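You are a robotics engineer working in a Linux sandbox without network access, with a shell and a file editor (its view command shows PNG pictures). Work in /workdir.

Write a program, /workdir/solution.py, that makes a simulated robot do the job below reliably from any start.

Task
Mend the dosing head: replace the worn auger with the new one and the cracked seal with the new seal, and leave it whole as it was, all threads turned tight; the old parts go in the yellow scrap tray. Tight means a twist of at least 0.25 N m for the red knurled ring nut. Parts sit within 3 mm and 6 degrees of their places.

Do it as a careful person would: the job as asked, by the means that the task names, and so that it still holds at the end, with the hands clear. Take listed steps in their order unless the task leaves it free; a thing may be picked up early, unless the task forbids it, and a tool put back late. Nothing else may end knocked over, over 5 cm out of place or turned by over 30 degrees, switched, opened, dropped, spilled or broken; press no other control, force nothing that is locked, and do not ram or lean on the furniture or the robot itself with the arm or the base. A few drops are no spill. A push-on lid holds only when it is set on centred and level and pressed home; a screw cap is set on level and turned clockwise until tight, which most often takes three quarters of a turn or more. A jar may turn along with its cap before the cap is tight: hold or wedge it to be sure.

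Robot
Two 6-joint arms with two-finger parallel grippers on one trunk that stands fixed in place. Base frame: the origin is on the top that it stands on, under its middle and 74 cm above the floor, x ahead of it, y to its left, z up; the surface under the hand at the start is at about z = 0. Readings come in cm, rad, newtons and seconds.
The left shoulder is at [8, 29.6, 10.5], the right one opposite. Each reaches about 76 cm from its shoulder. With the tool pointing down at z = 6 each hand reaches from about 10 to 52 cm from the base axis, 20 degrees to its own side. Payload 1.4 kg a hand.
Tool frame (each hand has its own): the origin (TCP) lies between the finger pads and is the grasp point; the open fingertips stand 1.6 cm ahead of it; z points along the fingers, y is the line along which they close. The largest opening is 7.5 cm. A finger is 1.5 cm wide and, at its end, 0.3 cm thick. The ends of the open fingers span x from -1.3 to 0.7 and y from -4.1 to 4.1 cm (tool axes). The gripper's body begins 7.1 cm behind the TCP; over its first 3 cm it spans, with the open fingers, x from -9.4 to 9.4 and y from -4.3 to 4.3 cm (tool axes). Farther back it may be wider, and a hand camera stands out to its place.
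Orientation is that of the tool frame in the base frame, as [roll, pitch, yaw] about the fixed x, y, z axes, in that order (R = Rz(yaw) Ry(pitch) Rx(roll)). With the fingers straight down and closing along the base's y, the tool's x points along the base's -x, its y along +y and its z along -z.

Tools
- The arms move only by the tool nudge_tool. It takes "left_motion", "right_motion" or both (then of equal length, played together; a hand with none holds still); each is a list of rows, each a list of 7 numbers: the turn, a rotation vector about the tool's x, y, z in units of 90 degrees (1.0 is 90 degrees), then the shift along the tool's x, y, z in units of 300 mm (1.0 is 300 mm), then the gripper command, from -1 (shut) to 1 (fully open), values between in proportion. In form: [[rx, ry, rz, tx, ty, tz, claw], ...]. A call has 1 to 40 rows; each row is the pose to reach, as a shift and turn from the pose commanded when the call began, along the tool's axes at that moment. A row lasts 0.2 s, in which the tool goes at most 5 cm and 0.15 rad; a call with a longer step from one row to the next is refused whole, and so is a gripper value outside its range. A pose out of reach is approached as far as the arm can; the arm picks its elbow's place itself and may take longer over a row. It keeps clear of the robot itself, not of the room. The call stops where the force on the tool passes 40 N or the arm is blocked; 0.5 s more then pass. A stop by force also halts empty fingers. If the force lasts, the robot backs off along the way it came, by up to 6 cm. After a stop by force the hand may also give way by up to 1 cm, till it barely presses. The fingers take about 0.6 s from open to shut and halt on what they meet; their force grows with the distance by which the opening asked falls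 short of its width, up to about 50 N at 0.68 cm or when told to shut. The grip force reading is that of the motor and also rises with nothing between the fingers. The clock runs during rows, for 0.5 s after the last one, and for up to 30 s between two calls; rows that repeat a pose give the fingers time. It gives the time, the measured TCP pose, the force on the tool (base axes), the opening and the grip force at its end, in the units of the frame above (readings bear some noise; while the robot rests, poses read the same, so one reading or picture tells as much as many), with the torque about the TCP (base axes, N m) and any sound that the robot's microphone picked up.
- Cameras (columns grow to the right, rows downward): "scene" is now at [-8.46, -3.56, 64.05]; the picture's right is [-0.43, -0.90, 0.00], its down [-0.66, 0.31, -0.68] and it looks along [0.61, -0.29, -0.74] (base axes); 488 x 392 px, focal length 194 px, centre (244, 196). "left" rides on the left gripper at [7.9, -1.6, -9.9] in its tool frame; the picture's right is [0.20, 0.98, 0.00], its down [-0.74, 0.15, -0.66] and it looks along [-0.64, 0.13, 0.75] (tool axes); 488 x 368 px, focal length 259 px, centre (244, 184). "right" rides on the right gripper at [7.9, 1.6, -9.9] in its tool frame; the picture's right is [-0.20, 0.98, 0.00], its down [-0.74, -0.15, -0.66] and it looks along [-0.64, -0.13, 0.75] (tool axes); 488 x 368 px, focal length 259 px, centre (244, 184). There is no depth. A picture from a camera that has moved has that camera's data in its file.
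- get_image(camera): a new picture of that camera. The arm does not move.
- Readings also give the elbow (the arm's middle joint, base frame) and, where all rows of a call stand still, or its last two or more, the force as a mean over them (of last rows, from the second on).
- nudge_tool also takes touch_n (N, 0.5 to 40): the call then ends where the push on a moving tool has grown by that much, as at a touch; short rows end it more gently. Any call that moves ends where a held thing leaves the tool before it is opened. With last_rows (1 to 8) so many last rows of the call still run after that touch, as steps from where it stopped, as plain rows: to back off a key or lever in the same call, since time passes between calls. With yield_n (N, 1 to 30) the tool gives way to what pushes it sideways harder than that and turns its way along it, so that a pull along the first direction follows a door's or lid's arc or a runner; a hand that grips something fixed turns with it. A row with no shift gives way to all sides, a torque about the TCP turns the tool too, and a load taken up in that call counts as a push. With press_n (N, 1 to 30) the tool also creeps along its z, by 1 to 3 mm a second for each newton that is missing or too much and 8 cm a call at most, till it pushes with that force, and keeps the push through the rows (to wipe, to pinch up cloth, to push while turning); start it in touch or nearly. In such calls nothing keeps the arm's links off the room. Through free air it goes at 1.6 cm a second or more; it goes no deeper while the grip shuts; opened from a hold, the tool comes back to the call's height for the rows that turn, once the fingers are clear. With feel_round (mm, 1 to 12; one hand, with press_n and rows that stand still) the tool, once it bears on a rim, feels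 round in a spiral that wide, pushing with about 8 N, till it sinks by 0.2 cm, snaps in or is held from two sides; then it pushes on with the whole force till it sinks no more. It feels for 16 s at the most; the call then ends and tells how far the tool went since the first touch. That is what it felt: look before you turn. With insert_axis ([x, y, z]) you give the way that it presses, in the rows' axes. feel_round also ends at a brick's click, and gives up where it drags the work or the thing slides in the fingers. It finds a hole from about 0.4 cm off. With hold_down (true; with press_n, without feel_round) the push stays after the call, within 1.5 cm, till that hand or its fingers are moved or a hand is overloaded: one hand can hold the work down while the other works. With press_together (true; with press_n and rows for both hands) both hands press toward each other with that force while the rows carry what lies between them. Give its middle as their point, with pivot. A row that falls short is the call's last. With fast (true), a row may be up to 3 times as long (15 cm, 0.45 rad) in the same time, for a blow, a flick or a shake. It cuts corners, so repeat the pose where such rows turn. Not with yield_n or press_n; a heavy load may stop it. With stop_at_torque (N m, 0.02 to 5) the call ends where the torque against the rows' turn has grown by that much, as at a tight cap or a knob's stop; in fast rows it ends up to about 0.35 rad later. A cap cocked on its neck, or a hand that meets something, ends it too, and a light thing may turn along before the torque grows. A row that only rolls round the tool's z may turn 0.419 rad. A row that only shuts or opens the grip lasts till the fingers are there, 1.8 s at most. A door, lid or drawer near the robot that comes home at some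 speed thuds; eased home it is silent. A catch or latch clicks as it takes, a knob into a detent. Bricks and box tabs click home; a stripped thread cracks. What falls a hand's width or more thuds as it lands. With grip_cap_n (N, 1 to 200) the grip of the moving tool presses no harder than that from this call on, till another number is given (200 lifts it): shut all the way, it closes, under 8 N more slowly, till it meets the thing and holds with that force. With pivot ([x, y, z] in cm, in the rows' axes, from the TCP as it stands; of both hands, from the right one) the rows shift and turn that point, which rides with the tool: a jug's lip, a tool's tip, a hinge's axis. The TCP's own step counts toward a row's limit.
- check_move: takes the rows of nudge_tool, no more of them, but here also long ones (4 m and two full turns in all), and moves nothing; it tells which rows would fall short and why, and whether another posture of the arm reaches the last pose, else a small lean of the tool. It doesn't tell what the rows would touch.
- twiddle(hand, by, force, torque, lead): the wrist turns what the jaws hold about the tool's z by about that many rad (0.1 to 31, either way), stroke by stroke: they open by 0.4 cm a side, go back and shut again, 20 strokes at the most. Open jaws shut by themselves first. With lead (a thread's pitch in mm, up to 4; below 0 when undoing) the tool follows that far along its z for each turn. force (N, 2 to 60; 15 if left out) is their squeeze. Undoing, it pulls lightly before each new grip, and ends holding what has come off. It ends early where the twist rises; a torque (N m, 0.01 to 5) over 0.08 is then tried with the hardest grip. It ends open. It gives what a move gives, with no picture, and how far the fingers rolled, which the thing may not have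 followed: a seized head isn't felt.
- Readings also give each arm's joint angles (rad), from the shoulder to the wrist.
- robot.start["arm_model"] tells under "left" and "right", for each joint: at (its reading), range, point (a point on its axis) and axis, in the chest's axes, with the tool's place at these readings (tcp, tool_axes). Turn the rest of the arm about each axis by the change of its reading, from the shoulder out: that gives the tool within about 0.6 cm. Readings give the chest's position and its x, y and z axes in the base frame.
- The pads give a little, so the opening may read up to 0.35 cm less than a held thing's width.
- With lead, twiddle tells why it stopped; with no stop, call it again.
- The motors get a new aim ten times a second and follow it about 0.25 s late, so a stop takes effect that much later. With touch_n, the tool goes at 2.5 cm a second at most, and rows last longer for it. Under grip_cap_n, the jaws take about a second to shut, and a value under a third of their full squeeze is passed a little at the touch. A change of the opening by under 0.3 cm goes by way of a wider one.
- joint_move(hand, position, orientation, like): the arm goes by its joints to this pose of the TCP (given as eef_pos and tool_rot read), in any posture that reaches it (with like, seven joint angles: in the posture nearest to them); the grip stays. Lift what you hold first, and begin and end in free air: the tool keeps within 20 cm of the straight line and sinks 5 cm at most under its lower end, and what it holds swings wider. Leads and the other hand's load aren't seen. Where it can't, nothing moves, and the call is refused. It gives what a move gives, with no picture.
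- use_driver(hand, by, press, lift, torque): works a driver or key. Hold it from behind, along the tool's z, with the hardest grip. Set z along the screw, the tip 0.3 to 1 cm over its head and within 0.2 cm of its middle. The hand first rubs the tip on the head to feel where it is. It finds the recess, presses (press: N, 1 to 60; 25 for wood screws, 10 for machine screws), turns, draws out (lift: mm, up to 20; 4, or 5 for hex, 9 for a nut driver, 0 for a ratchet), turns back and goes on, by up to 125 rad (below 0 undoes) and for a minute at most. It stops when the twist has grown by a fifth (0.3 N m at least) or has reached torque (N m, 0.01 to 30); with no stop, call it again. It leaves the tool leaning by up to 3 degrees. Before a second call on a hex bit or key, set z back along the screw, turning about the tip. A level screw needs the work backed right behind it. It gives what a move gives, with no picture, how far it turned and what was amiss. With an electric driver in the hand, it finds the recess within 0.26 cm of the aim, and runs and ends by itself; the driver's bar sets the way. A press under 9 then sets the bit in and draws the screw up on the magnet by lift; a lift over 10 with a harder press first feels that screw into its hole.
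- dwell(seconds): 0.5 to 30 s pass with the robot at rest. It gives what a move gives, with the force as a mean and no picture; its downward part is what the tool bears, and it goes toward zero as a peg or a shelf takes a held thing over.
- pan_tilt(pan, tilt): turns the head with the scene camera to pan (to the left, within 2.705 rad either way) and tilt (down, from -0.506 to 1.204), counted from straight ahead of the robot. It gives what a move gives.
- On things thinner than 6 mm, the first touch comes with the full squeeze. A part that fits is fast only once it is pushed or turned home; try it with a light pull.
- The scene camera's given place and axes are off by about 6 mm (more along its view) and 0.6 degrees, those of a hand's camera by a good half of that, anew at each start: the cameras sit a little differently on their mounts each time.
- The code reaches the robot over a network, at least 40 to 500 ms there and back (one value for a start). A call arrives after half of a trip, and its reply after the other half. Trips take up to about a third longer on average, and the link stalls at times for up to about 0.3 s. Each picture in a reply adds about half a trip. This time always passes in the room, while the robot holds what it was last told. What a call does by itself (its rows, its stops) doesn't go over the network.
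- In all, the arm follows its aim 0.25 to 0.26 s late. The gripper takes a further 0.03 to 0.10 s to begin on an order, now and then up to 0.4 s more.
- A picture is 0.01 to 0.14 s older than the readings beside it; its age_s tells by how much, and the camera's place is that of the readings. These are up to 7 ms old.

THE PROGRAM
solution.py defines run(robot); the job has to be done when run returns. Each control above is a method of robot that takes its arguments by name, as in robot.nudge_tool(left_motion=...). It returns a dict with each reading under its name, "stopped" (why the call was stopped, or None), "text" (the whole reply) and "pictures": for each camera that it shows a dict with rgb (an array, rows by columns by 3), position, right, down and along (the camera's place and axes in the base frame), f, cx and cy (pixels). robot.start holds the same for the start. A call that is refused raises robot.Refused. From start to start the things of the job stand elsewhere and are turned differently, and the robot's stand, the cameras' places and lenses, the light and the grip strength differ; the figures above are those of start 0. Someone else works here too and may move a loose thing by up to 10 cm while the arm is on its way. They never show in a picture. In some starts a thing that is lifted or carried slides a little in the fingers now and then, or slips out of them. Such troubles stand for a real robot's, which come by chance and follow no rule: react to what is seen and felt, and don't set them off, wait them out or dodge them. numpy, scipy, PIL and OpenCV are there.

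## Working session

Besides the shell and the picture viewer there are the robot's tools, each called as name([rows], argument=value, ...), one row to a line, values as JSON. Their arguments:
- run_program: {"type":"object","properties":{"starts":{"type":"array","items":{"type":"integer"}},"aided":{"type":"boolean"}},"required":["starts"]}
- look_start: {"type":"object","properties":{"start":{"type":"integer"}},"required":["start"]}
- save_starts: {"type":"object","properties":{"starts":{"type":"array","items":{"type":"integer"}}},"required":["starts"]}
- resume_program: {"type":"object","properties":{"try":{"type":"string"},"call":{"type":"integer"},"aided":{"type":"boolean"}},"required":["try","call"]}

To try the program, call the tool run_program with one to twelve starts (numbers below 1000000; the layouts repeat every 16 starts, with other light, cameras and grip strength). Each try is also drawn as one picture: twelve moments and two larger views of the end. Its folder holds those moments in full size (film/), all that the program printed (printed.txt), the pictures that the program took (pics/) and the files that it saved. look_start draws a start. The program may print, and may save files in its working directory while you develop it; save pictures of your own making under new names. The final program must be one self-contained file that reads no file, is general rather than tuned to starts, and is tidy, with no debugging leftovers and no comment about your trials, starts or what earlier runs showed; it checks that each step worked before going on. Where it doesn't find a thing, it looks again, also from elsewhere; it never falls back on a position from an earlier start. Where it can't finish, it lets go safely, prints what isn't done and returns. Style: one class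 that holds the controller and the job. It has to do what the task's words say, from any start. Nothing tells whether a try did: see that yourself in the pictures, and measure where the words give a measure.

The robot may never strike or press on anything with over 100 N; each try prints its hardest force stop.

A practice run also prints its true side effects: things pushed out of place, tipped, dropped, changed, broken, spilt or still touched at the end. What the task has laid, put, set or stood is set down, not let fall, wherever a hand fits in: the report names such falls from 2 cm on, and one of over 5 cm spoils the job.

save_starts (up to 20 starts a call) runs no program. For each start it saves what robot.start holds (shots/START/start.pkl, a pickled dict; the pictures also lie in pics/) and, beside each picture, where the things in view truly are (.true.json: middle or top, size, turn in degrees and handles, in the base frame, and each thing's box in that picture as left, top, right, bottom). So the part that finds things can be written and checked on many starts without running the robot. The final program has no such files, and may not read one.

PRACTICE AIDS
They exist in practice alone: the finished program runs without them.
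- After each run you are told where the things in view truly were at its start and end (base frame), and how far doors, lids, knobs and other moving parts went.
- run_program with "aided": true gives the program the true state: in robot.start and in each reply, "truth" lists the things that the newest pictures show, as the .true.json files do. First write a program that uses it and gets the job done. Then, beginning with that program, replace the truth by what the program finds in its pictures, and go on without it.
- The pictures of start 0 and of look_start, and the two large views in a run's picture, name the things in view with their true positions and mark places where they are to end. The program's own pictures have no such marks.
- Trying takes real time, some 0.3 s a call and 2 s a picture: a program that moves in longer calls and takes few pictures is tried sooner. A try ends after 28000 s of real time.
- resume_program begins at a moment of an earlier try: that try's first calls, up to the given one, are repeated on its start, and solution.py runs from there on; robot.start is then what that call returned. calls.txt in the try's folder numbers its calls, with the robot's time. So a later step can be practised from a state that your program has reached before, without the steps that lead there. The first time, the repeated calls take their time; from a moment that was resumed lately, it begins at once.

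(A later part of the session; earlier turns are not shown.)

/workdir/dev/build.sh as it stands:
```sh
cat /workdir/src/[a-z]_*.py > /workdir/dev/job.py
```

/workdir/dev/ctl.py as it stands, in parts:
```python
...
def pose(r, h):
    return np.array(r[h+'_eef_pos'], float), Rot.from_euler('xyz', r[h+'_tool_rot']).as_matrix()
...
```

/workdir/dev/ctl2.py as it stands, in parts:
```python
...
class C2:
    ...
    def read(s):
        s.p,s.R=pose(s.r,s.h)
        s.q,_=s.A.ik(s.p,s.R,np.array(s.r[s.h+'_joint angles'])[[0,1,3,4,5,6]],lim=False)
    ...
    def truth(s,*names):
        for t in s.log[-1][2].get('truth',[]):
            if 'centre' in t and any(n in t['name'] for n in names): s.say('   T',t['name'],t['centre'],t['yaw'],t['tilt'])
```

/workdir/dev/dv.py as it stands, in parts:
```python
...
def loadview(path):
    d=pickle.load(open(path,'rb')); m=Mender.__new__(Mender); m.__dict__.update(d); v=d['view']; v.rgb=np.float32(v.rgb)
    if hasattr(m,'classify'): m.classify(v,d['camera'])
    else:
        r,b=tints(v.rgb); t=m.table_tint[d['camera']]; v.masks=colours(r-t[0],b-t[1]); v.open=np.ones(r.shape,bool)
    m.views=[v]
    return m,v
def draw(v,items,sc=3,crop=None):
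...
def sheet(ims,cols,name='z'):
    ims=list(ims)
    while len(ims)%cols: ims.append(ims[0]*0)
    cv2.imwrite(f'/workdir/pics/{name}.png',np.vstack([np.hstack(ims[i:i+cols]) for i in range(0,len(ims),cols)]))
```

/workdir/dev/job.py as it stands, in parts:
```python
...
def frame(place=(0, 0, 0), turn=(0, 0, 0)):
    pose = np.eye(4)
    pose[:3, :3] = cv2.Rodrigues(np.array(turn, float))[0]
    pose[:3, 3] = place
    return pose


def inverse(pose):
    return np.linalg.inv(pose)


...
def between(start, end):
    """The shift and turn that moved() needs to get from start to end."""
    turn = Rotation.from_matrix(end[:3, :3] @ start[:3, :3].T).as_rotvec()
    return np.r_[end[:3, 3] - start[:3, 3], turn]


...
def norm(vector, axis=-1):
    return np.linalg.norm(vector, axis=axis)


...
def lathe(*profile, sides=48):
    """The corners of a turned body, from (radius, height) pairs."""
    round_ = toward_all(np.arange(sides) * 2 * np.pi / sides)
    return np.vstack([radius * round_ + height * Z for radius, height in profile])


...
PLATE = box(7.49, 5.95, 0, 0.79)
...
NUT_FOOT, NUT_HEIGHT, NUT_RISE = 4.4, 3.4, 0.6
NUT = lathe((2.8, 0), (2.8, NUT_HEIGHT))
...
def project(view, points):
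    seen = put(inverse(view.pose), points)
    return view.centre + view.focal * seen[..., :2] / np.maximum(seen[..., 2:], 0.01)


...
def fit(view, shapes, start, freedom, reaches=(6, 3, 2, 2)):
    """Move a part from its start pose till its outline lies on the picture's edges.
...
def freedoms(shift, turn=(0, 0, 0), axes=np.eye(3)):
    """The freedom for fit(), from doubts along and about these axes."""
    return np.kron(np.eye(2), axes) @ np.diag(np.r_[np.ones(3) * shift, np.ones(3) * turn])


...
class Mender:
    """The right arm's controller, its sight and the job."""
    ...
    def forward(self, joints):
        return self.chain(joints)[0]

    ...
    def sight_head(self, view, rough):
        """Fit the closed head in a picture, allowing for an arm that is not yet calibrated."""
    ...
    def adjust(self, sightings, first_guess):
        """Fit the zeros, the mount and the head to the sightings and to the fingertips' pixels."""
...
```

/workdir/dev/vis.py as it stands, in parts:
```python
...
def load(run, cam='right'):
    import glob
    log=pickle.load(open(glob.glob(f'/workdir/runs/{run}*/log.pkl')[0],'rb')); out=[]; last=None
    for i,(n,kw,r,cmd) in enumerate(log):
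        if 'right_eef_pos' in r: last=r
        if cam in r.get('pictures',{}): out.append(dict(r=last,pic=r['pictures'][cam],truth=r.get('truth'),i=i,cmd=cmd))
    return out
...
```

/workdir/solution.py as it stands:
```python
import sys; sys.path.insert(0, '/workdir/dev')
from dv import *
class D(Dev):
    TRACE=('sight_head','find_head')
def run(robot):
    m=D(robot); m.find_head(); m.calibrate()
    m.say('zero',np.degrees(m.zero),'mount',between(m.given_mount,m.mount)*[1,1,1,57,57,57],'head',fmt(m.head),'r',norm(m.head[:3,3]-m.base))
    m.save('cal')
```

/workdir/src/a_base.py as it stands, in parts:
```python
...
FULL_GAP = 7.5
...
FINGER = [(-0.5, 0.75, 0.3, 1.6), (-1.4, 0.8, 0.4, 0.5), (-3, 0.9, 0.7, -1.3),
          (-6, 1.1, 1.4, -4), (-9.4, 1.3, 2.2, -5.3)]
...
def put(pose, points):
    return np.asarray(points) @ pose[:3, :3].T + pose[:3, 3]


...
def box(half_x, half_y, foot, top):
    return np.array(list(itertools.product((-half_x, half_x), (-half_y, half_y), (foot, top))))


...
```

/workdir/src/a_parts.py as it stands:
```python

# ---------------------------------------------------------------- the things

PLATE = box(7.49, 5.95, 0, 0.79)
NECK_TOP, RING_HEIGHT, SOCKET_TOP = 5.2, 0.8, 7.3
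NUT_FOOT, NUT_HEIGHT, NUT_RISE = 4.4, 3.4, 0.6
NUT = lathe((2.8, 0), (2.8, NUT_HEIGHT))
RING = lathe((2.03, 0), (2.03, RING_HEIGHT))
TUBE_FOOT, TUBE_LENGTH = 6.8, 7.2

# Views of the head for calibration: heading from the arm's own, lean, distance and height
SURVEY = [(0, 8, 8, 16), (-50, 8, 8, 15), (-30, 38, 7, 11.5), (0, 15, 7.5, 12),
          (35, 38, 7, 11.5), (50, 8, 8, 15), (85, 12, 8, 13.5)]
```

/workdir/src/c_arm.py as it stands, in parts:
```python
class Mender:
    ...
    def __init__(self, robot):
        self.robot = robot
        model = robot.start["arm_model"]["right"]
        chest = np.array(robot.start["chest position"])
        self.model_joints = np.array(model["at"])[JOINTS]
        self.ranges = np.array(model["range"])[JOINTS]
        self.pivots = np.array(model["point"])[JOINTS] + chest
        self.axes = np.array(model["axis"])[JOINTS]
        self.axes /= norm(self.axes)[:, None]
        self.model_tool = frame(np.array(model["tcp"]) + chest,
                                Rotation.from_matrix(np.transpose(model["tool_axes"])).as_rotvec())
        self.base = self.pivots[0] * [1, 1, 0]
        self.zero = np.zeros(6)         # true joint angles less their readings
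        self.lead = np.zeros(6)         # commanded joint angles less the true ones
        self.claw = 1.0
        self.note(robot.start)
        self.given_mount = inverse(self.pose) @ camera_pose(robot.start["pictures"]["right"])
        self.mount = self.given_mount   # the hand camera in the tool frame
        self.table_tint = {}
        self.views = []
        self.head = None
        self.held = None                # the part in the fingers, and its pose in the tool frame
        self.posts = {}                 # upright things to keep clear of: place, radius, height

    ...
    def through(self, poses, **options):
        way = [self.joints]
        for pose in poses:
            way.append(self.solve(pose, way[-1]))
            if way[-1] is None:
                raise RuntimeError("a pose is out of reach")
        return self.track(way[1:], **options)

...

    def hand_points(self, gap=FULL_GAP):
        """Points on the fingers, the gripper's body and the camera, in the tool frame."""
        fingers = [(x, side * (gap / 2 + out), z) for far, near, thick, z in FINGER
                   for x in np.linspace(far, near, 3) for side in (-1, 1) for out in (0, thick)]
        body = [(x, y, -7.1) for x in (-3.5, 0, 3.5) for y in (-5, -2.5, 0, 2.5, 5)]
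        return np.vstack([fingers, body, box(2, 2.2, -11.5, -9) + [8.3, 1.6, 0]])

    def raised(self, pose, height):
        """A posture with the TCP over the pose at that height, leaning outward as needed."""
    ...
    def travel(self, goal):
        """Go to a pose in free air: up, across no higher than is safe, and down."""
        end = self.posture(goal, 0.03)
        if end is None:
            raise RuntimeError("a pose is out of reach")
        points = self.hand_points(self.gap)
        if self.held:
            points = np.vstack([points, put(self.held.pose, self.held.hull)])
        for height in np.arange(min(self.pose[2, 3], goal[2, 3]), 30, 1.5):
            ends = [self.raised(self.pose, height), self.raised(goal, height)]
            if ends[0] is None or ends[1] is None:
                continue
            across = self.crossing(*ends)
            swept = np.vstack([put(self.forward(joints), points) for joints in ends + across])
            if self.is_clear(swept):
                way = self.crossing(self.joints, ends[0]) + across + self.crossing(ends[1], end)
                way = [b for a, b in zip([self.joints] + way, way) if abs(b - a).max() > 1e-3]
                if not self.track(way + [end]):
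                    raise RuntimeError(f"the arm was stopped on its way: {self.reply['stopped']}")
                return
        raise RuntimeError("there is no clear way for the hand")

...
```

View /workdir/start0/pics/000_scene.png

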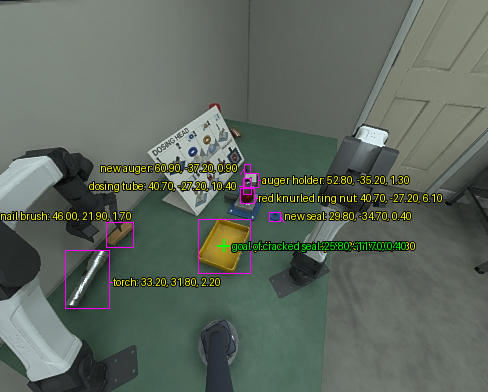

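```bash
cd /workdir; ls runs/018_start7 runs/018_start7/pics shots shots/* | head -120; cat dev/sheet.py dev/crop.py dev/t4.py; cat runs/018_start7/dev.txt; cat start0/pics/*.true.json 2>/dev/null | head -5
```

```text
runs/018_start7:
calls.txt
dev.txt
film
film.png
pics
printed.txt
solution.py
state_cal.pkl
view001.pkl
view003.pkl
view005.pkl
view007.pkl
view009.pkl
view011.pkl
view013.pkl
view015.pkl

runs/018_start7/pics:
000_left.json
000_left.png
000_right.json
000_right.png
000_scene.json
000_scene.png
001_scene.json
001_scene.png
003_right.json
003_right.png
006_right.json
006_right.png
008_right.json
008_right.png
011_right.json
011_right.png
013_right.json
013_right.png
016_right.json
016_right.png
018_right.json
018_right.png

shots:
0
1
10
11
12
13
14
15
2
3
4
5
6
7
8
9

shots/0:
pics
start.pkl

shots/1:
pics
start.pkl

shots/10:
pics
start.pkl

shots/11:
pics
start.pkl

shots/12:
pics
start.pkl

shots/13:
pics
start.pkl

shots/14:
pics
start.pkl

shots/15:
pics
start.pkl

shots/2:
pics
start.pkl

shots/3:
pics
start.pkl

shots/4:
pics
start.pkl

shots/5:
pics
start.pkl

shots/6:
pics
start.pkl

shots/7:
pics
start.pkl

shots/8:
pics
start.pkl

import sys, glob, cv2, numpy as np
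# sheet.py rundir cam cols scale [first last] [rot]
d, cam, cols, sc = sys.argv[1], sys.argv[2], int(sys.argv[3]), float(sys.argv[4])
fs = sorted(glob.glob(f'/workdir/runs/{d}*/pics/*_{cam}.png'))
if len(sys.argv) > 5: fs = eval('fs['+sys.argv[5]+']') if ':' in sys.argv[5] else [fs[int(i)] for i in sys.argv[5].split(',')]
ims = []
for f in fs:
    im = cv2.imread(f)
    if cam != 'scene': im = im[::-1, ::-1]
    im = cv2.resize(im, None, fx=sc, fy=sc, interpolation=cv2.INTER_CUBIC if sc > 1 else cv2.INTER_AREA)
    cv2.putText(im, f.split('/')[-1][:3], (4, 16), 0, 0.55, (0, 255, 255), 1); ims.append(im)
while len(ims) % cols: ims.append(ims[0]*0)
cv2.imwrite('/workdir/pics/z.png', np.vstack([np.hstack(ims[i:i+cols]) for i in range(0, len(ims), cols)]))
import sys, glob, cv2, numpy as np
# crop.py run cam cols scale x0 y0 x1 y1 sel   (coordinates in the upright picture)
d, cam, cols, sc = sys.argv[1], sys.argv[2], int(sys.argv[3]), float(sys.argv[4]); x0,y0,x1,y1=map(int,sys.argv[5:9])
fs = sorted(glob.glob(f'/workdir/runs/{d}*/pics/*_{cam}.png'))
if len(sys.argv) > 9: a=sys.argv[9]; fs = eval('fs['+a+']') if ':' in a else [fs[int(i)] for i in a.split(',')]
ims = []
for f in fs:
    im = cv2.imread(f)
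    if cam != 'scene': im = im[::-1, ::-1]
    im = cv2.resize(im[y0:y1,x0:x1], None, fx=sc, fy=sc, interpolation=cv2.INTER_CUBIC)
    im = (255*(im/255.)**0.7).astype(np.uint8)
    cv2.putText(im, f.split('/')[-1][:3], (4, 16), 0, 0.55, (0, 255, 255), 1); ims.append(im)
while len(ims) % cols: ims.append(ims[0]*0)
cv2.imwrite('/workdir/pics/z.png', np.vstack([np.hstack(ims[i:i+cols]) for i in range(0, len(ims), cols)]))
from dv import *
ims=[]
d=sorted(glob.glob('../runs/018*'))[4]; S=pickle.load(open(d+'/state_cal.pkl','rb'))
for f in np.array(sorted(glob.glob(d+'/view*.pkl')))[[2,4,5,7]]:
    m,v=loadview(f); m.head=S['head']; v.pose=m.forward(v.reading+S['zero'])@S['mount']
    s=m.sight_head(v,False); ims.append(draw(v,[([PLATE],s.pose,(0,0,255)),([NUT+Z*NUT_FOOT],s.pose,(0,255,255))],3,(put(s.pose,2*Z),115)))
sheet(ims,2)
1 0s find_head -> None
3 5s sight_head {pose=<[ 15.66 -24.51  24.62] z[ 0.74  0.15 -0.66] x[-0.17  0.99  0.03]>} -> {pose=<[ 33.41 -20.19  -0.48] z[0.01 0.01 1.  ] x[-0.71  0.7  -0.01]> points=200 share=0.62}
5 9s sight_head {pose=<[18.66 -9.86 23.77] z[ 0.58 -0.48 -0.66] x[0.65 0.76 0.02]>} -> {pose=<[ 33.63 -19.77   0.32] z[ 0.02 -0.    1.  ] x[-0.71  0.7   0.01]> points=162 share=0.48}
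7 13s sight_head {pose=<[ 15.39 -15.25  14.67] z[ 0.93 -0.31 -0.19] x[0.34 0.93 0.13]>} -> {pose=<[ 34.27 -19.63   0.16] z[-0.01 -0.02  1.  ] x[-0.69  0.72  0.01]> points=163 share=0.38}
9 16s sight_head {pose=<[ 16.76 -24.92  19.54] z[ 0.81  0.15 -0.57] x[-0.14  0.99  0.05]>} -> {pose=<[ 33.82 -20.07  -0.08] z[ 0.01 -0.    1.  ] x[-0.71  0.7   0.01]> points=244 share=0.65}
11 21s sight_head {pose=<[ 22.07 -35.07  14.47] z[ 0.67  0.71 -0.19] x[-0.71  0.7   0.11]>} -> {pose=<[ 34.08 -20.09  -0.08] z[-0.    0.01  1.  ] x[-0.72  0.7  -0.01]> points=183 share=0.41}
13 24s sight_head {pose=<[ 26.89 -35.67  23.66] z[ 0.38  0.66 -0.65] x[-0.85  0.52  0.03]>} -> {pose=<[ 33.93 -19.95  -0.07] z[-0.   -0.01  1.  ] x[-0.71  0.7   0.  ]> points=209 share=0.60}
15 28s sight_head {pose=<[ 37.24 -37.52  21.38] z[-0.07  0.8  -0.59] x[-1.   -0.05  0.04]>} -> {pose=<[ 33.7  -19.78  -0.15] z[0. 0. 1.] x[-0.71  0.7  -0.  ]> points=173 share=0.49}
15 28s zero [ 0.1  -0.28 -0.42 -0.19 -0.97 -0.35] mount [ 0.06 -0.45  0.06  0.2  -0.25  0.12] head <[ 33.82 -19.95   0.  ] z[0. 0. 1.] x[-0.71  0.7   0.  ]> r 29.58004726692012
15 28s SAVED cal
```

```bash
cd /workdir; python dev/sheet.py 018_start7 right 3 1.0 1:7; cat shots/7/pics/*scene*.true.json | python -c "
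import json,sys
d=json.load(sys.stdin)
for t in (d if isinstance(d,list) else d.get('things',d)): print(t)
"; cat dev/lay.py
```

```text
{'name': 'new seal', 'centre': [44.6, -15.1, 0.4], 'size': [4.1, 4.1, 0.8], 'yaw': 55.0, 'tilt': 0, 'foot_top_z': [0.0, 0.8], 'box': [242, 163, 253, 172]}
{'name': 'dosing tube', 'centre': [33.6, -20.2, 10.4], 'size': [4.1, 4.1, 7.2], 'yaw': -45.0, 'tilt': 0, 'foot_top_z': [6.8, 14.0], 'box': [266, 159, 277, 178]}
{'name': 'new auger', 'centre': [39.9, -42.6, 1.0], 'size': [1.9, 1.9, 7.6], 'yaw': 118.0, 'tilt': 90, 'foot_top_z': [0.0, 1.9], 'box': [312, 157, 329, 170]}
{'name': 'red knurled ring nut', 'centre': [33.6, -20.2, 6.1], 'size': [5.7, 5.7, 3.4], 'yaw': -45.0, 'tilt': 0, 'foot_top_z': [4.4, 7.8], 'box': [261, 169, 279, 188]}
{'name': 'yellow scrap tray', 'top': [18.7, -4.6, 0.4], 'size': [15.8, 11.8], 'yaw': -45.0}
{'name': 'nail brush', 'centre': [38.9, 29.0, 1.7], 'size': [9.5, 3.6, 3.4], 'yaw': -53.0, 'tilt': 0, 'foot_top_z': [0.0, 3.4], 'box': [109, 187, 139, 212]}
{'name': 'auger holder', 'centre': [49.5, -28.3, 1.3], 'size': [7.2, 6.8, 2.6], 'yaw': -45.0, 'tilt': 0, 'foot_top_z': [0.0, 2.6], 'box': [265, 143, 288, 162]}
{'name': 'torch', 'centre': [26.2, 38.9, 2.2], 'size': [16.7, 4.4, 4.4], 'yaw': -31.0, 'tilt': 0, 'foot_top_z': [0.0, 4.4], 'handles': [[24.1, 40.0, 1.8]], 'box': [82, 214, 111, 249]}
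{'name': 'leaflet', 'centre': [54.9, -2.8, 13.3], 'size': [42.0, 19.3, 26.5], 'yaw': -44.0, 'tilt': 0, 'foot_top_z': [0.0, 26.5], 'box': [135, 59, 258, 202]}
{'name': 'yellow scrap tray', 'centre': [18.7, -4.6, 1.8], 'size': [17.0, 13.0, 3.5], 'yaw': -45.0, 'tilt': 0, 'foot_top_z': [0.0, 3.5], 'box': [200, 202, 265, 268]}
import json,glob,cv2,numpy as np
S=7; ims=[]
for st in range(16):
    T={}
    for f in glob.glob(f'/workdir/shots/{st}/pics/*.true.json'):
        for t in json.load(open(f))['things']:
            if 'centre' in t: T[t['name']]=t
    im=np.full((70*S,55*S,3),255,np.uint8)
    P=lambda p:(int((5-p[1])*S),int((72-p[0])*S))
    def rect(c,a,b,yaw,col,th=1):
        y=np.radians(yaw); u=np.array([np.cos(y),np.sin(y)]); v=np.array([-u[1],u[0]]); c=np.array(c[:2])
        cv2.polylines(im,[np.array([P(c+i*a/2*u+j*b/2*v) for i,j in((1,1),(1,-1),(-1,-1),(-1,1))])],True,col,th)
    H=np.array(T['red knurled ring nut']['centre'][:2]) if 'red knurled ring nut' in T else np.array([33.6,-20.2])
    rect(H,15,12,-45,(255,0,0)); rect(H,8.8,7.4,-45,(90,90,90)); rect(H+7*np.array([.707,.707]),3,6.5,-45,(90,90,90))
    for n,t in T.items():
        if n=='new seal': cv2.circle(im,P(t['centre']),int(2.03*S),(255,0,0),2)
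        elif n=='new auger': rect(t['centre'],7.6,1.9,t['yaw'],(0,0,255),2); print(st,t['centre'],t['yaw'],t['tilt'])
        elif 'nut' not in n and 'tube' not in n: rect(t['centre'],t['size'][0],t['size'][1],t['yaw'],(0,120,0))
    for r in (8,25,45): cv2.circle(im,P((6,-30)),r*S,(200,200,200),1)
    cv2.putText(im,str(st),(5,20),0,0.7,(0,0,0),2); cv2.rectangle(im,(0,0),(55*S-1,70*S-1),(0,0,0)); ims.append(im)
cv2.imwrite('/workdir/pics/z.png',np.vstack([np.hstack(ims[i:i+4]) for i in range(0,16,4)]))
```

View /workdir/pics/z.png

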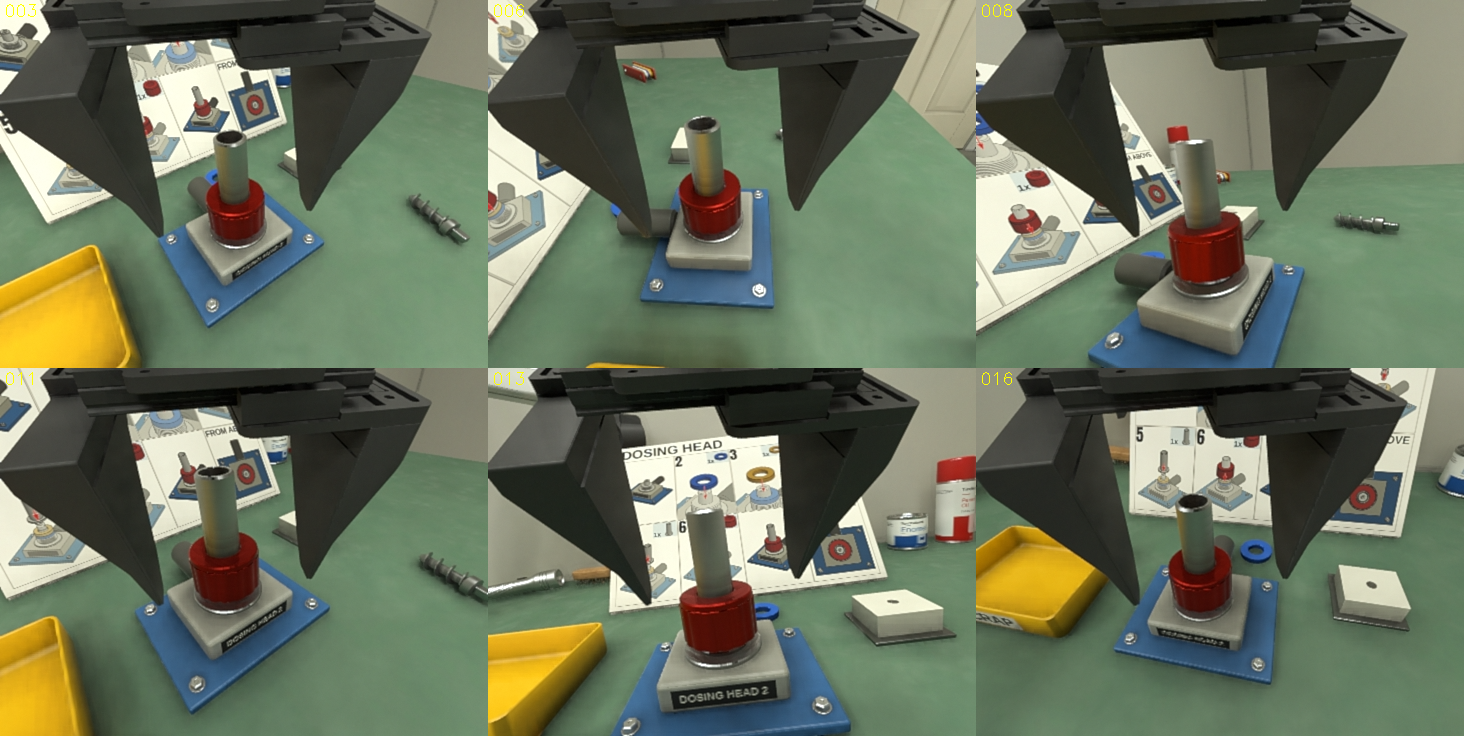

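```bash
cd /workdir; python dev/lay.py; cp pics/z.png pics/lay.png; ls runs/0{07,09,11,12,16,17}_start7/pics | grep -c png; for r in 007 009 011 012 013 014 015 016 017; do echo $r $(ls runs/${r}_start7/pics/*right.png | wc -l); done; cat runs/017_start7/solution.py
```

```text
0 [60.9, -37.2, 0.9] 84.0 90
1 [39.4, -30.9, 1.0] -164.0 90
2 [30.3, -31.7, 1.0] -52.0 90
3 [48.2, -16.1, 1.0] -97.0 90
4 [59.4, -31.7, 1.0] -68.0 90
5 [53.9, -36.9, 1.0] 121.0 90
6 [42.4, -41.2, 1.0] 128.0 90
7 [39.9, -42.6, 1.0] 118.0 90
8 [57.5, -32.3, 1.0] -91.0 90
9 [47.1, -17.4, 1.0] 147.0 90
10 [53.5, -38.2, 1.0] -53.0 90
11 [54.6, -37.5, 1.0] -75.0 90
12 [31.5, -26.0, 1.8] -145.0 90
13 [44.8, -37.2, 1.0] 135.0 90
14 [57.6, -32.9, 1.0] 92.0 90
15 [40.2, -33.7, 1.0] -174.0 90
54
007 10
009 4
011 11
012 18
013 18
014 24
015 36
016 1
017 1
import sys; sys.path.insert(0, '/workdir/dev')
from ctl3 import *
def run(robot):
    c = C3(robot); l=C3(robot,h='left')
    try:
        l.go([26,24,16],ori(-10,10)); l.go([27,15,9],ori(-80,38))
        c.go([30,-32,19],ori(0,15)); c.go([22,-15,19],ori(45,15)); c.go([25,-3,16],ori(50,15)); c.go([26,1,11],ori(10,0)); c.pic('left'); c.pic('scene')
        c.go([26,1,11],ori(100,0)); c.pic('left')
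        c.grip(-0.5); c.pic('left')
        c.go([26,1,11],ori(145,0)); c.pic('left')
    finally:
        c.dump()
```

View /workdir/pics/lay.png

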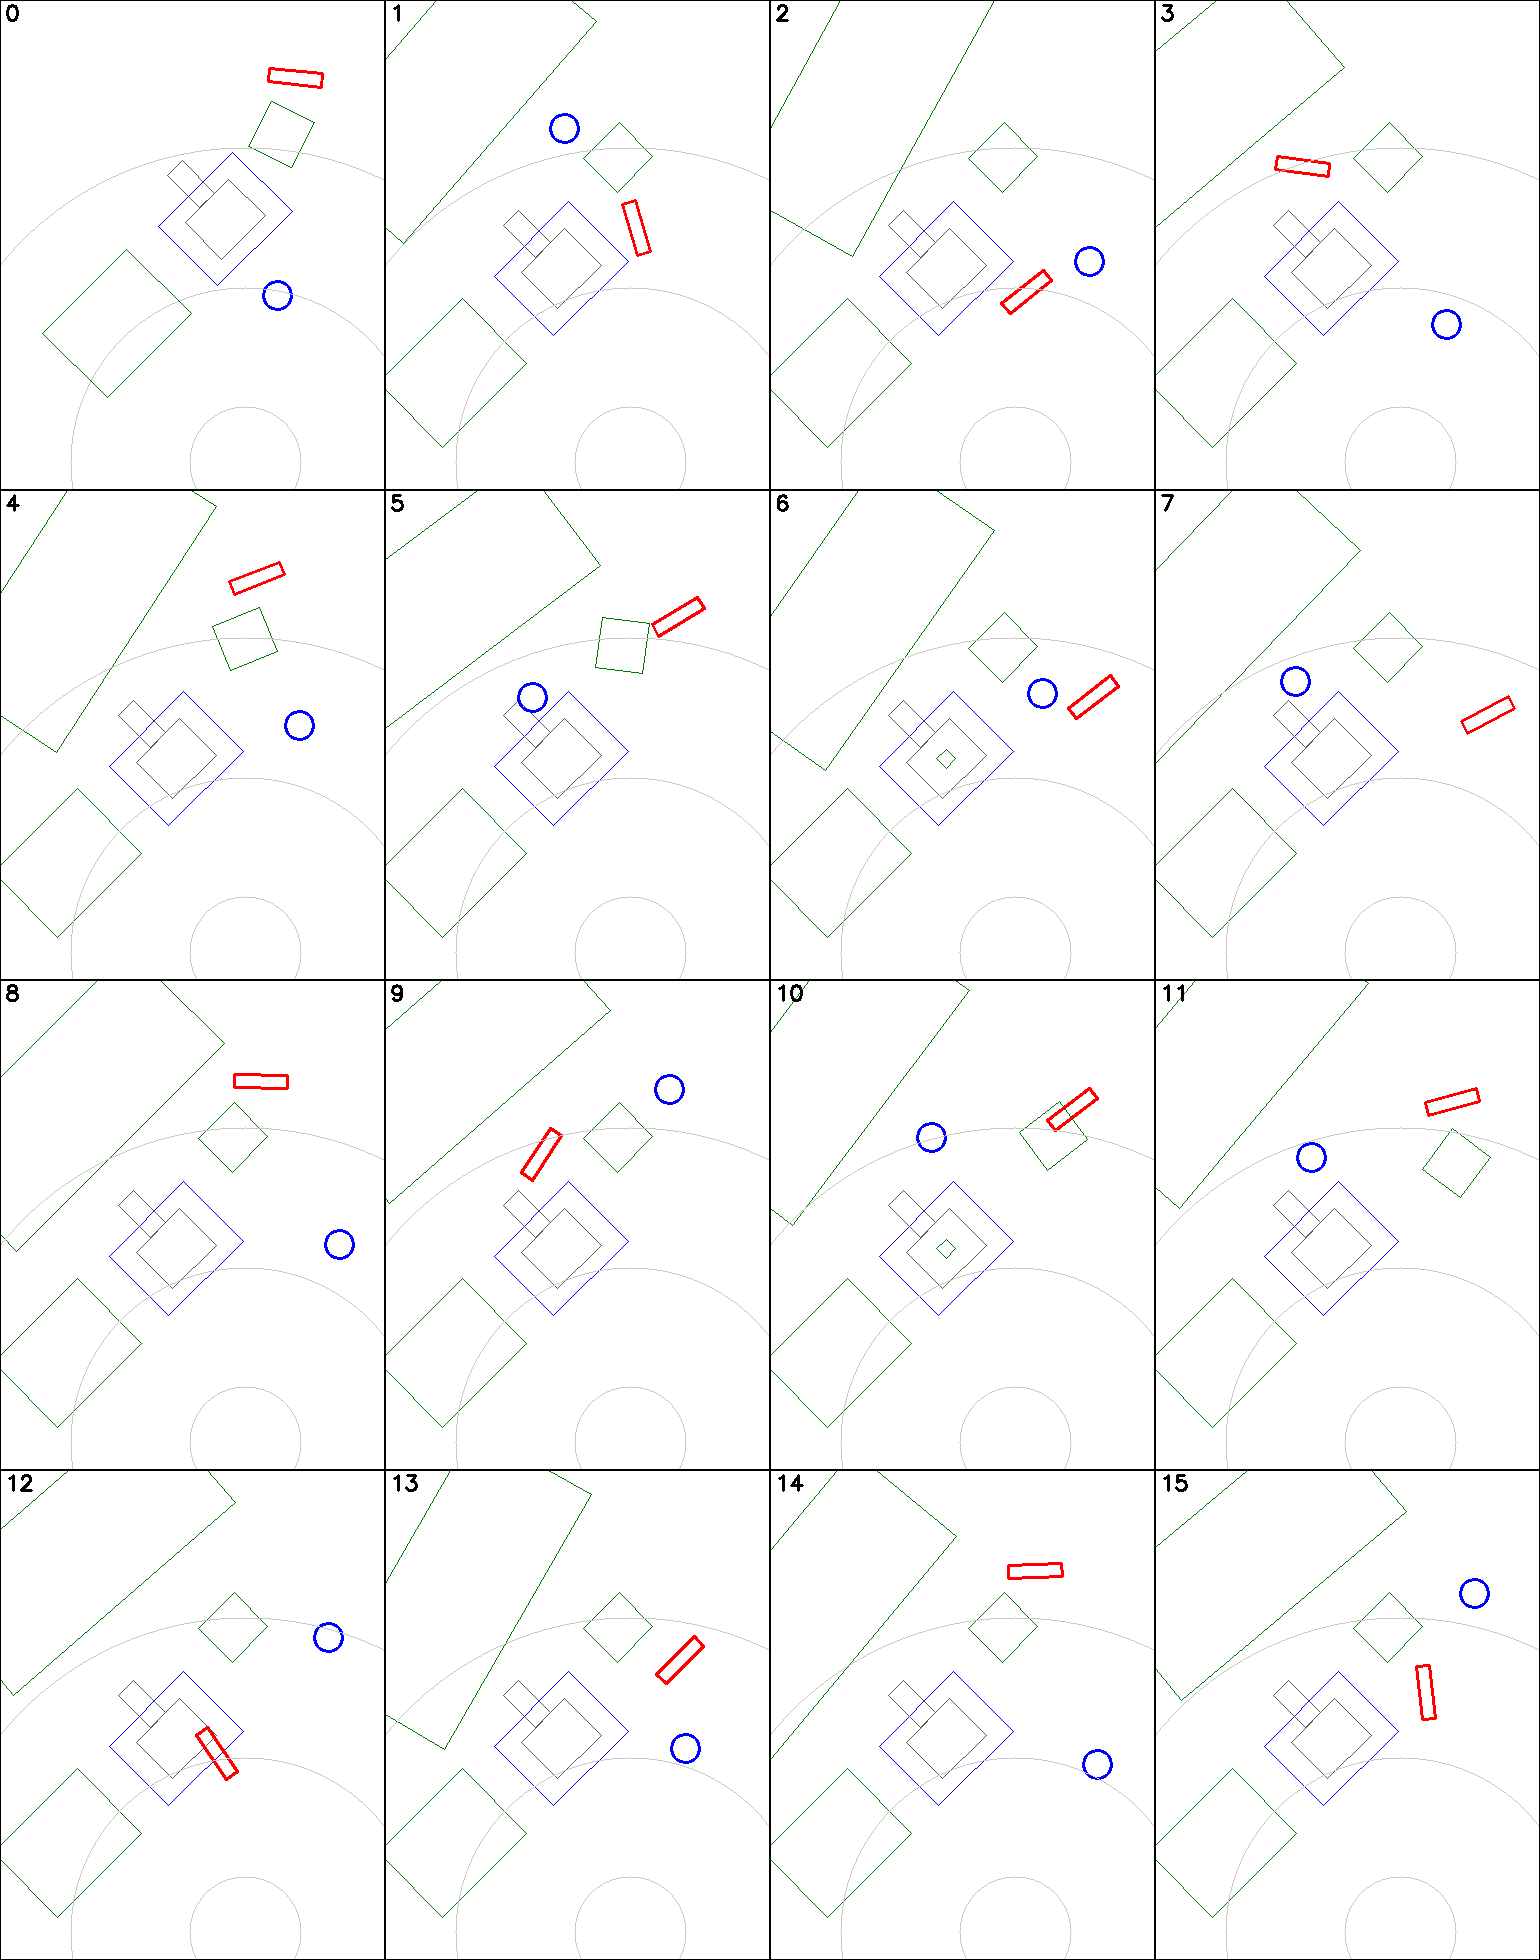

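```bash
cd /workdir/dev; cat > t5.py <<'E'
from dv import *
import job
runs=sorted(glob.glob('../runs/018*'))
data=[]
for d in runs:
    S=pickle.load(open(d+'/state_cal.pkl','rb'))
    vs=[loadview(f) for f in sorted(glob.glob(d+'/view*.pkl'))]
    data.append((S,[(m,v) for m,v in vs if v.reading is not None]))
def trial(nut,plate=PLATE,show=False):
    out=[];res=[]
    for S,vs in data:
        m=Mender.__new__(Mender); m.__dict__.update(S); m.views=[]; m.posts=dict(S['posts']); sight=[]
        for _,v in vs:
            v.pose=m.forward(v.reading+S['zero'])@S['mount']
            shapes=[([plate],v.masks['plate'],v.masks['table']),([nut],v.masks['red'],~v.masks['red']&(v.rgb.max(2)>60))]
            seen=fit(v,shapes,S['head'],freedoms(2.0,0.1),(6,3,2,2))
            doubt=0.5*seen.doubt+np.diag([0.08]*3+[0.003]*3)**2
            sight.append((v,inverse(v.pose)@seen.pose,np.linalg.inv(np.linalg.cholesky(doubt))))
        m.adjust(sight,S['head'])
        r=np.array([between(m.head@frame(Z*7),m.forward(v.reading+m.zero)@m.mount@s@frame(Z*7)) for v,s,w in sight]); res.append(r)
        out.append(m.head[:2,3])
    res=np.array(res)
    print('rms mm',np.sqrt((res[...,:3]**2).mean((0,1)))*10,'deg',np.degrees(np.sqrt((res[...,3:]**2).mean((0,1)))),'heads',np.array(out).ravel())
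    if show: print(np.c_[res.mean(0)[:,:3]*10,np.degrees(res.mean(0)[:,3:]),res.std(0)[:,:3]*10])
trial(NUT+Z*NUT_FOOT,show=True)
for r,top in ((2.8,7.8),(2.85,7.8),(2.85,7.7),(2.75,7.8),(2.8,7.7)):
    print(r,top); trial(lathe((r,6),(r,top)),show=(r,top)==(2.8,7.8))
E
python t5.py
```

```text
rms mm [0.86 0.85 0.91] deg [0.28 0.28 0.2 ] heads [ 39.92 -27.26  33.7  -20.68  33.09 -20.66  33.17 -20.21  32.78 -20.47  33.85 -19.98]
[[-0.16 -0.14 -0.23  0.22 -0.38  0.26  0.66  0.25  0.52]
 [-0.38 -0.07  1.54  0.11  0.44  0.05  0.23  0.19  0.33]
 [ 0.89  0.45  0.44  0.16  0.08  0.04  0.73  0.23  0.29]
 [ 0.35 -1.05 -0.27  0.18  0.03 -0.1   0.47  0.3   0.3 ]
 [ 1.   -0.14 -0.4  -0.32  0.03 -0.03  0.25  0.2   0.19]
 [-0.41 -0.73 -0.    0.26 -0.14  0.04  0.17  0.35  0.24]
 [-1.24  1.58 -1.44  0.06  0.13 -0.2   0.25  0.51  0.46]]
2.8 7.8
rms mm [0.82 0.88 0.88] deg [0.28 0.33 0.19] heads [ 39.9  -27.26  33.75 -20.66  33.11 -20.65  33.17 -20.19  32.83 -20.43  33.9  -19.96]
[[ 0.19  0.02 -0.09  0.07 -0.03  0.24  0.56  0.18  0.52]
 [-0.17 -0.13  1.55  0.16  0.64  0.06  0.21  0.26  0.27]
 [ 0.22  0.52  0.25  0.13 -0.43 -0.    1.01  0.32  0.32]
 [ 0.34 -1.05 -0.33  0.19 -0.01 -0.09  0.48  0.33  0.29]
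 [ 1.01 -0.24 -0.31 -0.3  -0.02 -0.06  0.19  0.24  0.24]
 [-0.39 -0.71 -0.01  0.29 -0.13  0.05  0.16  0.35  0.24]
 [-1.27  1.62 -1.36  0.    0.11 -0.22  0.21  0.62  0.42]]
2.85 7.8
rms mm [0.8  0.88 1.03] deg [0.31 0.47 0.2 ] heads [ 39.89 -27.27  33.74 -20.66  33.1  -20.64  33.15 -20.19  32.79 -20.42  33.87 -19.96]
2.85 7.7
rms mm [0.84 0.89 0.84] deg [0.27 0.32 0.21] heads [ 40.01 -27.25  33.79 -20.63  33.11 -20.61  33.17 -20.17  32.87 -20.44  33.93 -19.96]
2.75 7.8
rms mm [0.89 0.88 0.84] deg [0.21 0.31 0.18] heads [ 39.97 -27.27  33.78 -20.67  33.13 -20.68  33.18 -20.18  32.87 -20.45  33.92 -19.97]
2.8 7.7
rms mm [0.9  0.91 0.78] deg [0.27 0.3  0.21] heads [ 40.02 -27.25  33.8  -20.63  33.14 -20.62  33.2  -20.17  32.9  -20.43  33.98 -19.96]
```

```bash
cd /workdir; python dev/sheet.py 007_start7 right 3 1.0 1:10
```

```text
(no output)
```

View /workdir/pics/z.png

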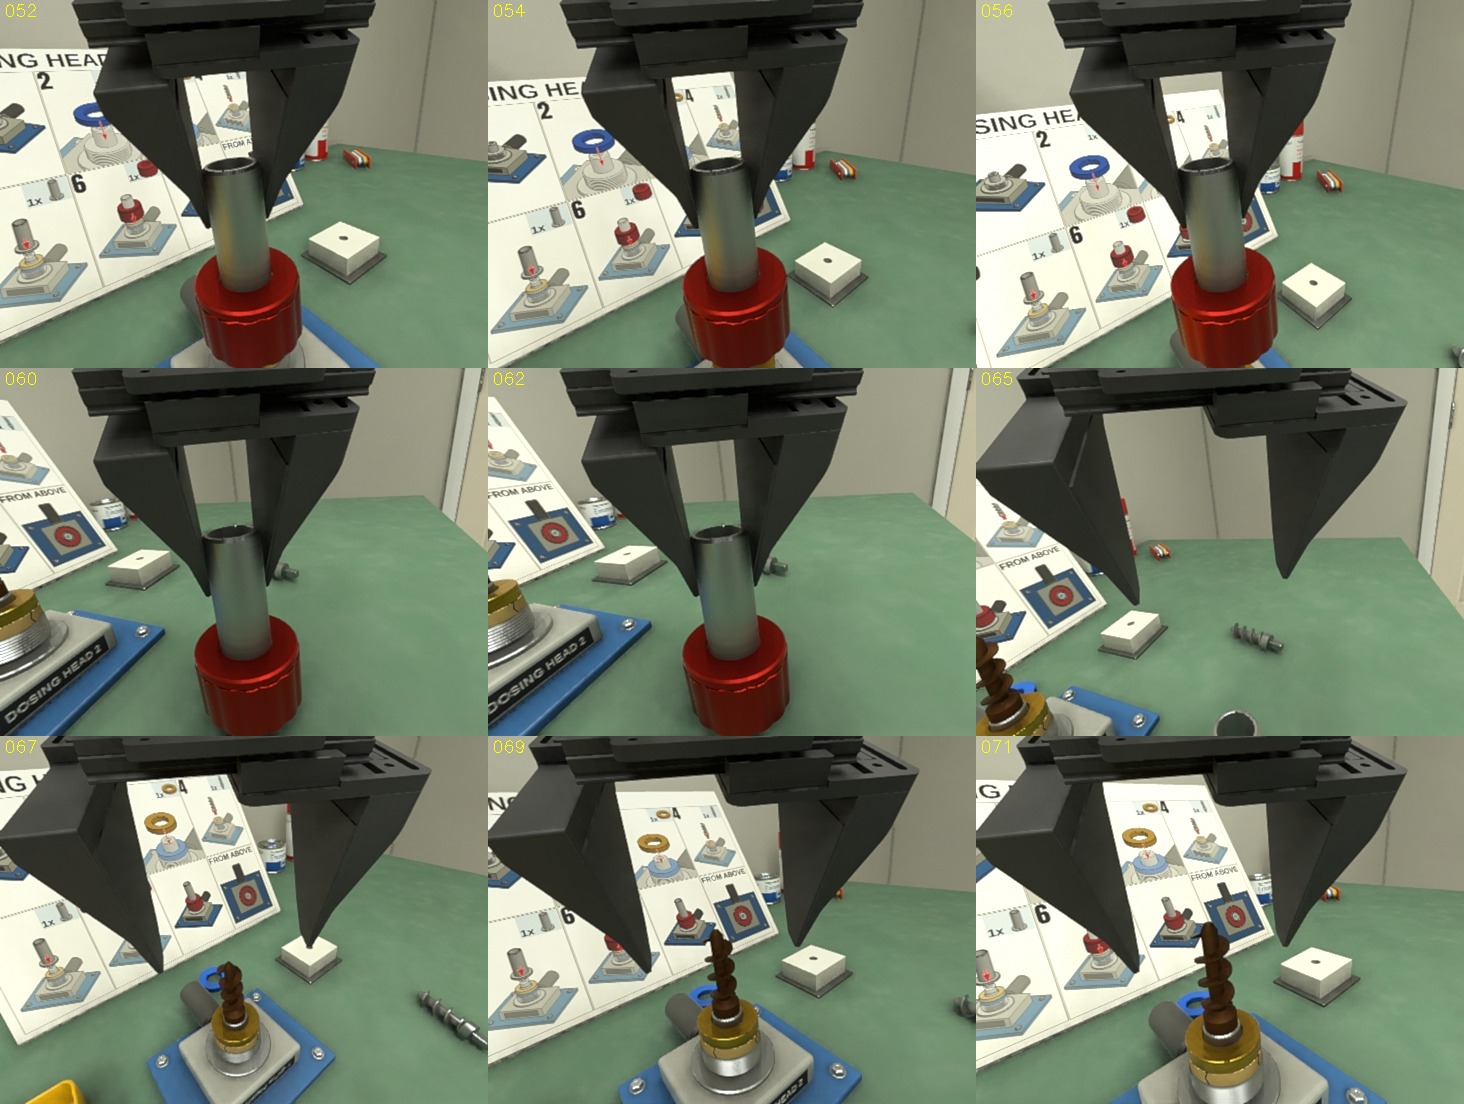

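```bash
cd /workdir/dev; cat > t6.py <<'E'
from dv import *
ims=[]
for d in sorted(glob.glob('../runs/018*')):
    S=pickle.load(open(d+'/state_cal.pkl','rb')); L=[]
    for f in sorted(glob.glob(d+'/view*.pkl')):
        m,v=loadview(f)
        if v.reading is None or 'new auger' not in v.truth: continue
        v.pose=m.forward(v.reading+S['zero'])@S['mount']; c=np.array(v.truth['new auger']['centre']); px=project(v,c)
        if 30<px[0]<460 and 20<px[1]<350: L.append((norm(c-v.pose[:3,3]),v,c))
    L.sort(key=lambda t:t[0])
    for dist,v,c in (L+L+L)[:3]:
        h=int(259*6.5/dist); im=draw(v,[],4,(c,h)); im=cv2.resize(im,(250,250),interpolation=cv2.INTER_AREA); cv2.putText(im,d[-2:]+f' {dist:.0f}',(150,16),0,0.55,(0,255,255),1); ims.append(im)
sheet(ims,6)
E
python t6.py
```

```text
(no output)
```

View /workdir/pics/z.png

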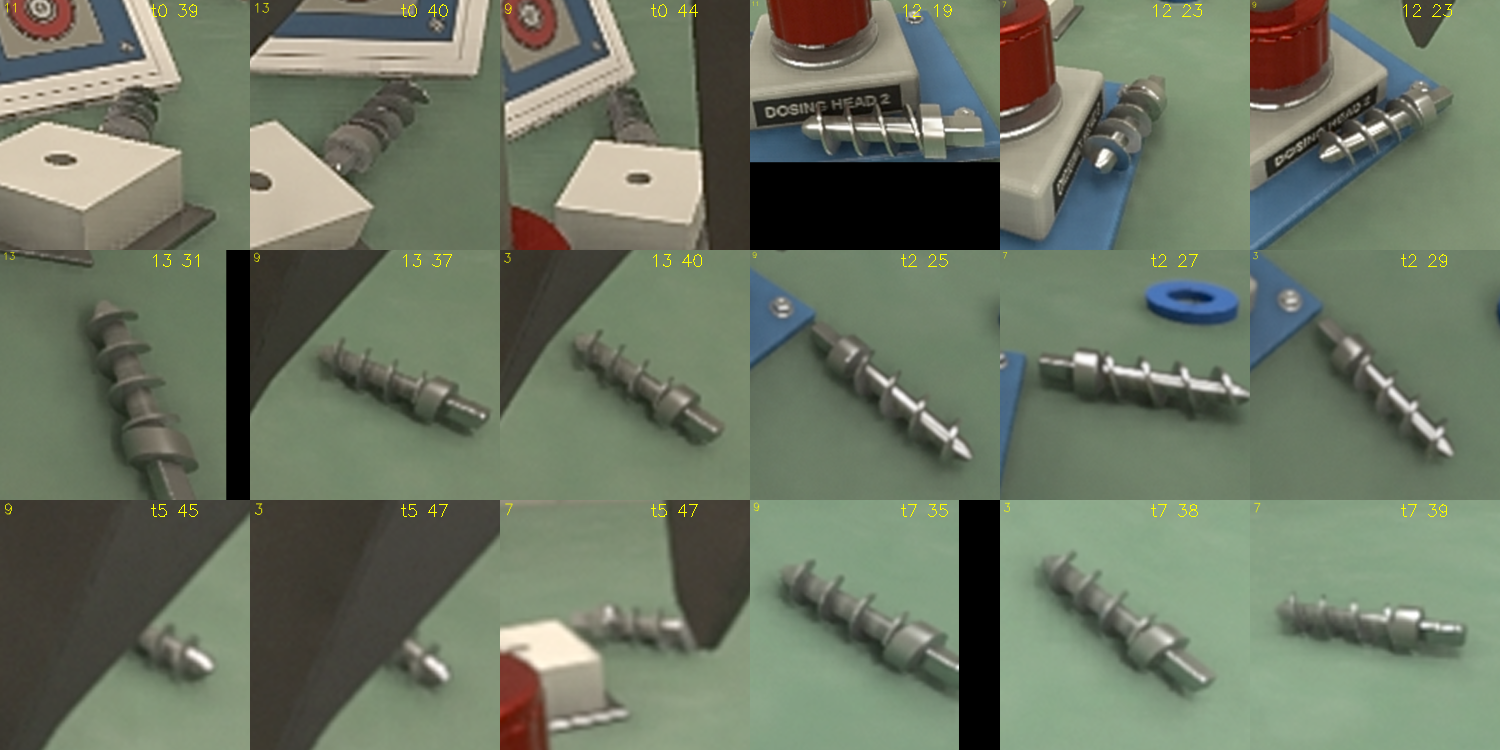

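```bash
cd /workdir; python - <<'E'
import re
p='src/a_parts.py'
open(p,'w').write('''PLATE = box(7.49, 5.95, 0, 0.79)
# What is fixed on the table, in the head's frame: from and to along x and y, and height
FIXED = [(-7.5, 7.5, -6, 6, 0.8), (-4.4, 4.4, -3.7, 3.7, 3.4), (-1.6, 1.6, 0, 10.2, 4.3)]
NECK_TOP, RING_HEIGHT, SOCKET_TOP = 5.2, 0.8, 7.3
NUT_FOOT, NUT_HEIGHT, NUT_RISE, NUT_HANG = 4.4, 3.4, 0.6, 2.4
NUT = lathe((2.8, 0), (2.8, NUT_HEIGHT))
RING = lathe((2.03, 0), (2.03, RING_HEIGHT))
TUBE_FOOT, TUBE_LENGTH = 6.8, 7.2
TUBE = lathe((1.35, 0), (1.35, TUBE_LENGTH))
AUGER_FOOT, AUGER_LENGTH = 5.7, 7.6
AUGER = lathe((0.5, 0), (0.95, 1.6), (0.95, 6.8), (0.2, AUGER_LENGTH), sides=12)
TRAY_FLOOR = 0.4

# Views of the head for calibration: heading from the arm's own, lean, distance and height
SURVEY = [(0, 8, 8, 16), (-50, 8, 8, 15), (-30, 38, 7, 11.5), (0, 15, 7.5, 12),
          (35, 38, 7, 11.5), (50, 8, 8, 15), (85, 12, 8, 13.5)]


class Setback(Exception):
    """Something did not go as it should; the step may be tried again."""


def new_part(name, colour, hull, width, pose=None):
    """A loose part. pose is where it was last seen; in_hand is its pose in the tool frame."""
    return SimpleNamespace(name=name, colour=colour, hull=hull, width=width, pose=pose, in_hand=None)
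''')
s=open('src/c_arm.py').read()
s=s.replace('RuntimeError','Setback').replace('put(self.held.pose, self.held.hull)','put(self.held.in_hand, self.held.hull)')
s=s.replace("# the part in the fingers, and its pose in the tool frame","# the part in the fingers")
s=s.replace('''    def hand_points(self, gap=FULL_GAP):
        """Points on the fingers, the gripper's body and the camera, in the tool frame."""
        fingers = [(x, side * (gap / 2 + out), z) for far, near, thick, z in FINGER
                   for x in np.linspace(far, near, 3) for side in (-1, 1) for out in (0, thick)]
        body = [(x, y, -7.1) for x in (-3.5, 0, 3.5) for y in (-5, -2.5, 0, 2.5, 5)]
        return np.vstack([fingers, body, box(2, 2.2, -11.5, -9) + [8.3, 1.6, 0]])

''','').replace('self.hand_points','hand_points')
open('src/c_arm.py','w').write(s)
s=open('src/a_base.py').read()
s=s.replace('''

# ---------------------------------------------------------------- the things
''','''

def finger(side, gap):
    return np.array([(x, side * (gap / 2 + out), z) for far, near, thick, z in FINGER
                     for x in np.linspace(far, near, 3) for out in (0, thick)])


def hand_points(gap):
    """Points on the fingers, the gripper's body and the camera, in the tool frame."""
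    body = [(x, y, -7.1) for x in (-3.5, 0, 3.5) for y in (-5, -2.5, 0, 2.5, 5)]
    camera = box(2, 2.2, -11.5, -9) + [8.3, 1.6, 0]
    return np.vstack([finger(-1, gap), finger(1, gap), body, camera])


# ---------------------------------------------------------------- the things
''')
open('src/a_base.py','w').write(s)
E
sh dev/build.sh; cd dev; cat > t7.py <<'E'
from dv import *
ims=[]
d='../runs/018_start7'; S=pickle.load(open(d+'/state_cal.pkl','rb'))
for f in np.array(sorted(glob.glob(d+'/view*.pkl')))[[2,3]]:
    m,v=loadview(f); m.head=S['head']@frame(turn=np.pi*Z); v.pose=m.forward(v.reading+S['zero'])@S['mount']
    s=m.sight_head(v,False); tool=v.pose@inverse(S['mount'])
    it=[([box((b-a)/2,(e-c)/2,0,h)+[(a+b)/2,(c+e)/2,0]],s.pose,(0,0,255)) for a,b,c,e,h in FIXED]
    it+=[([finger(k,7.5)],tool,(0,255,255)) for k in(-1,1)]+[([box(3.5,5,-9,-7.1)],tool,(255,255,0))]
    ims.append(draw(v,it,2))
sheet(ims,2)
E
python t7.py
```

```text
Traceback (most recent call last):
  File "/workdir/dev/t7.py", line 8, in <module>
    it+=[([finger(k,7.5)],tool,(0,255,255)) for k in(-1,1)]+[([box(3.5,5,-9,-7.1)],tool,(255,255,0))]
           ^^^^^^
NameError: name 'finger' is not defined. Did you mean: 'filter'?
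```

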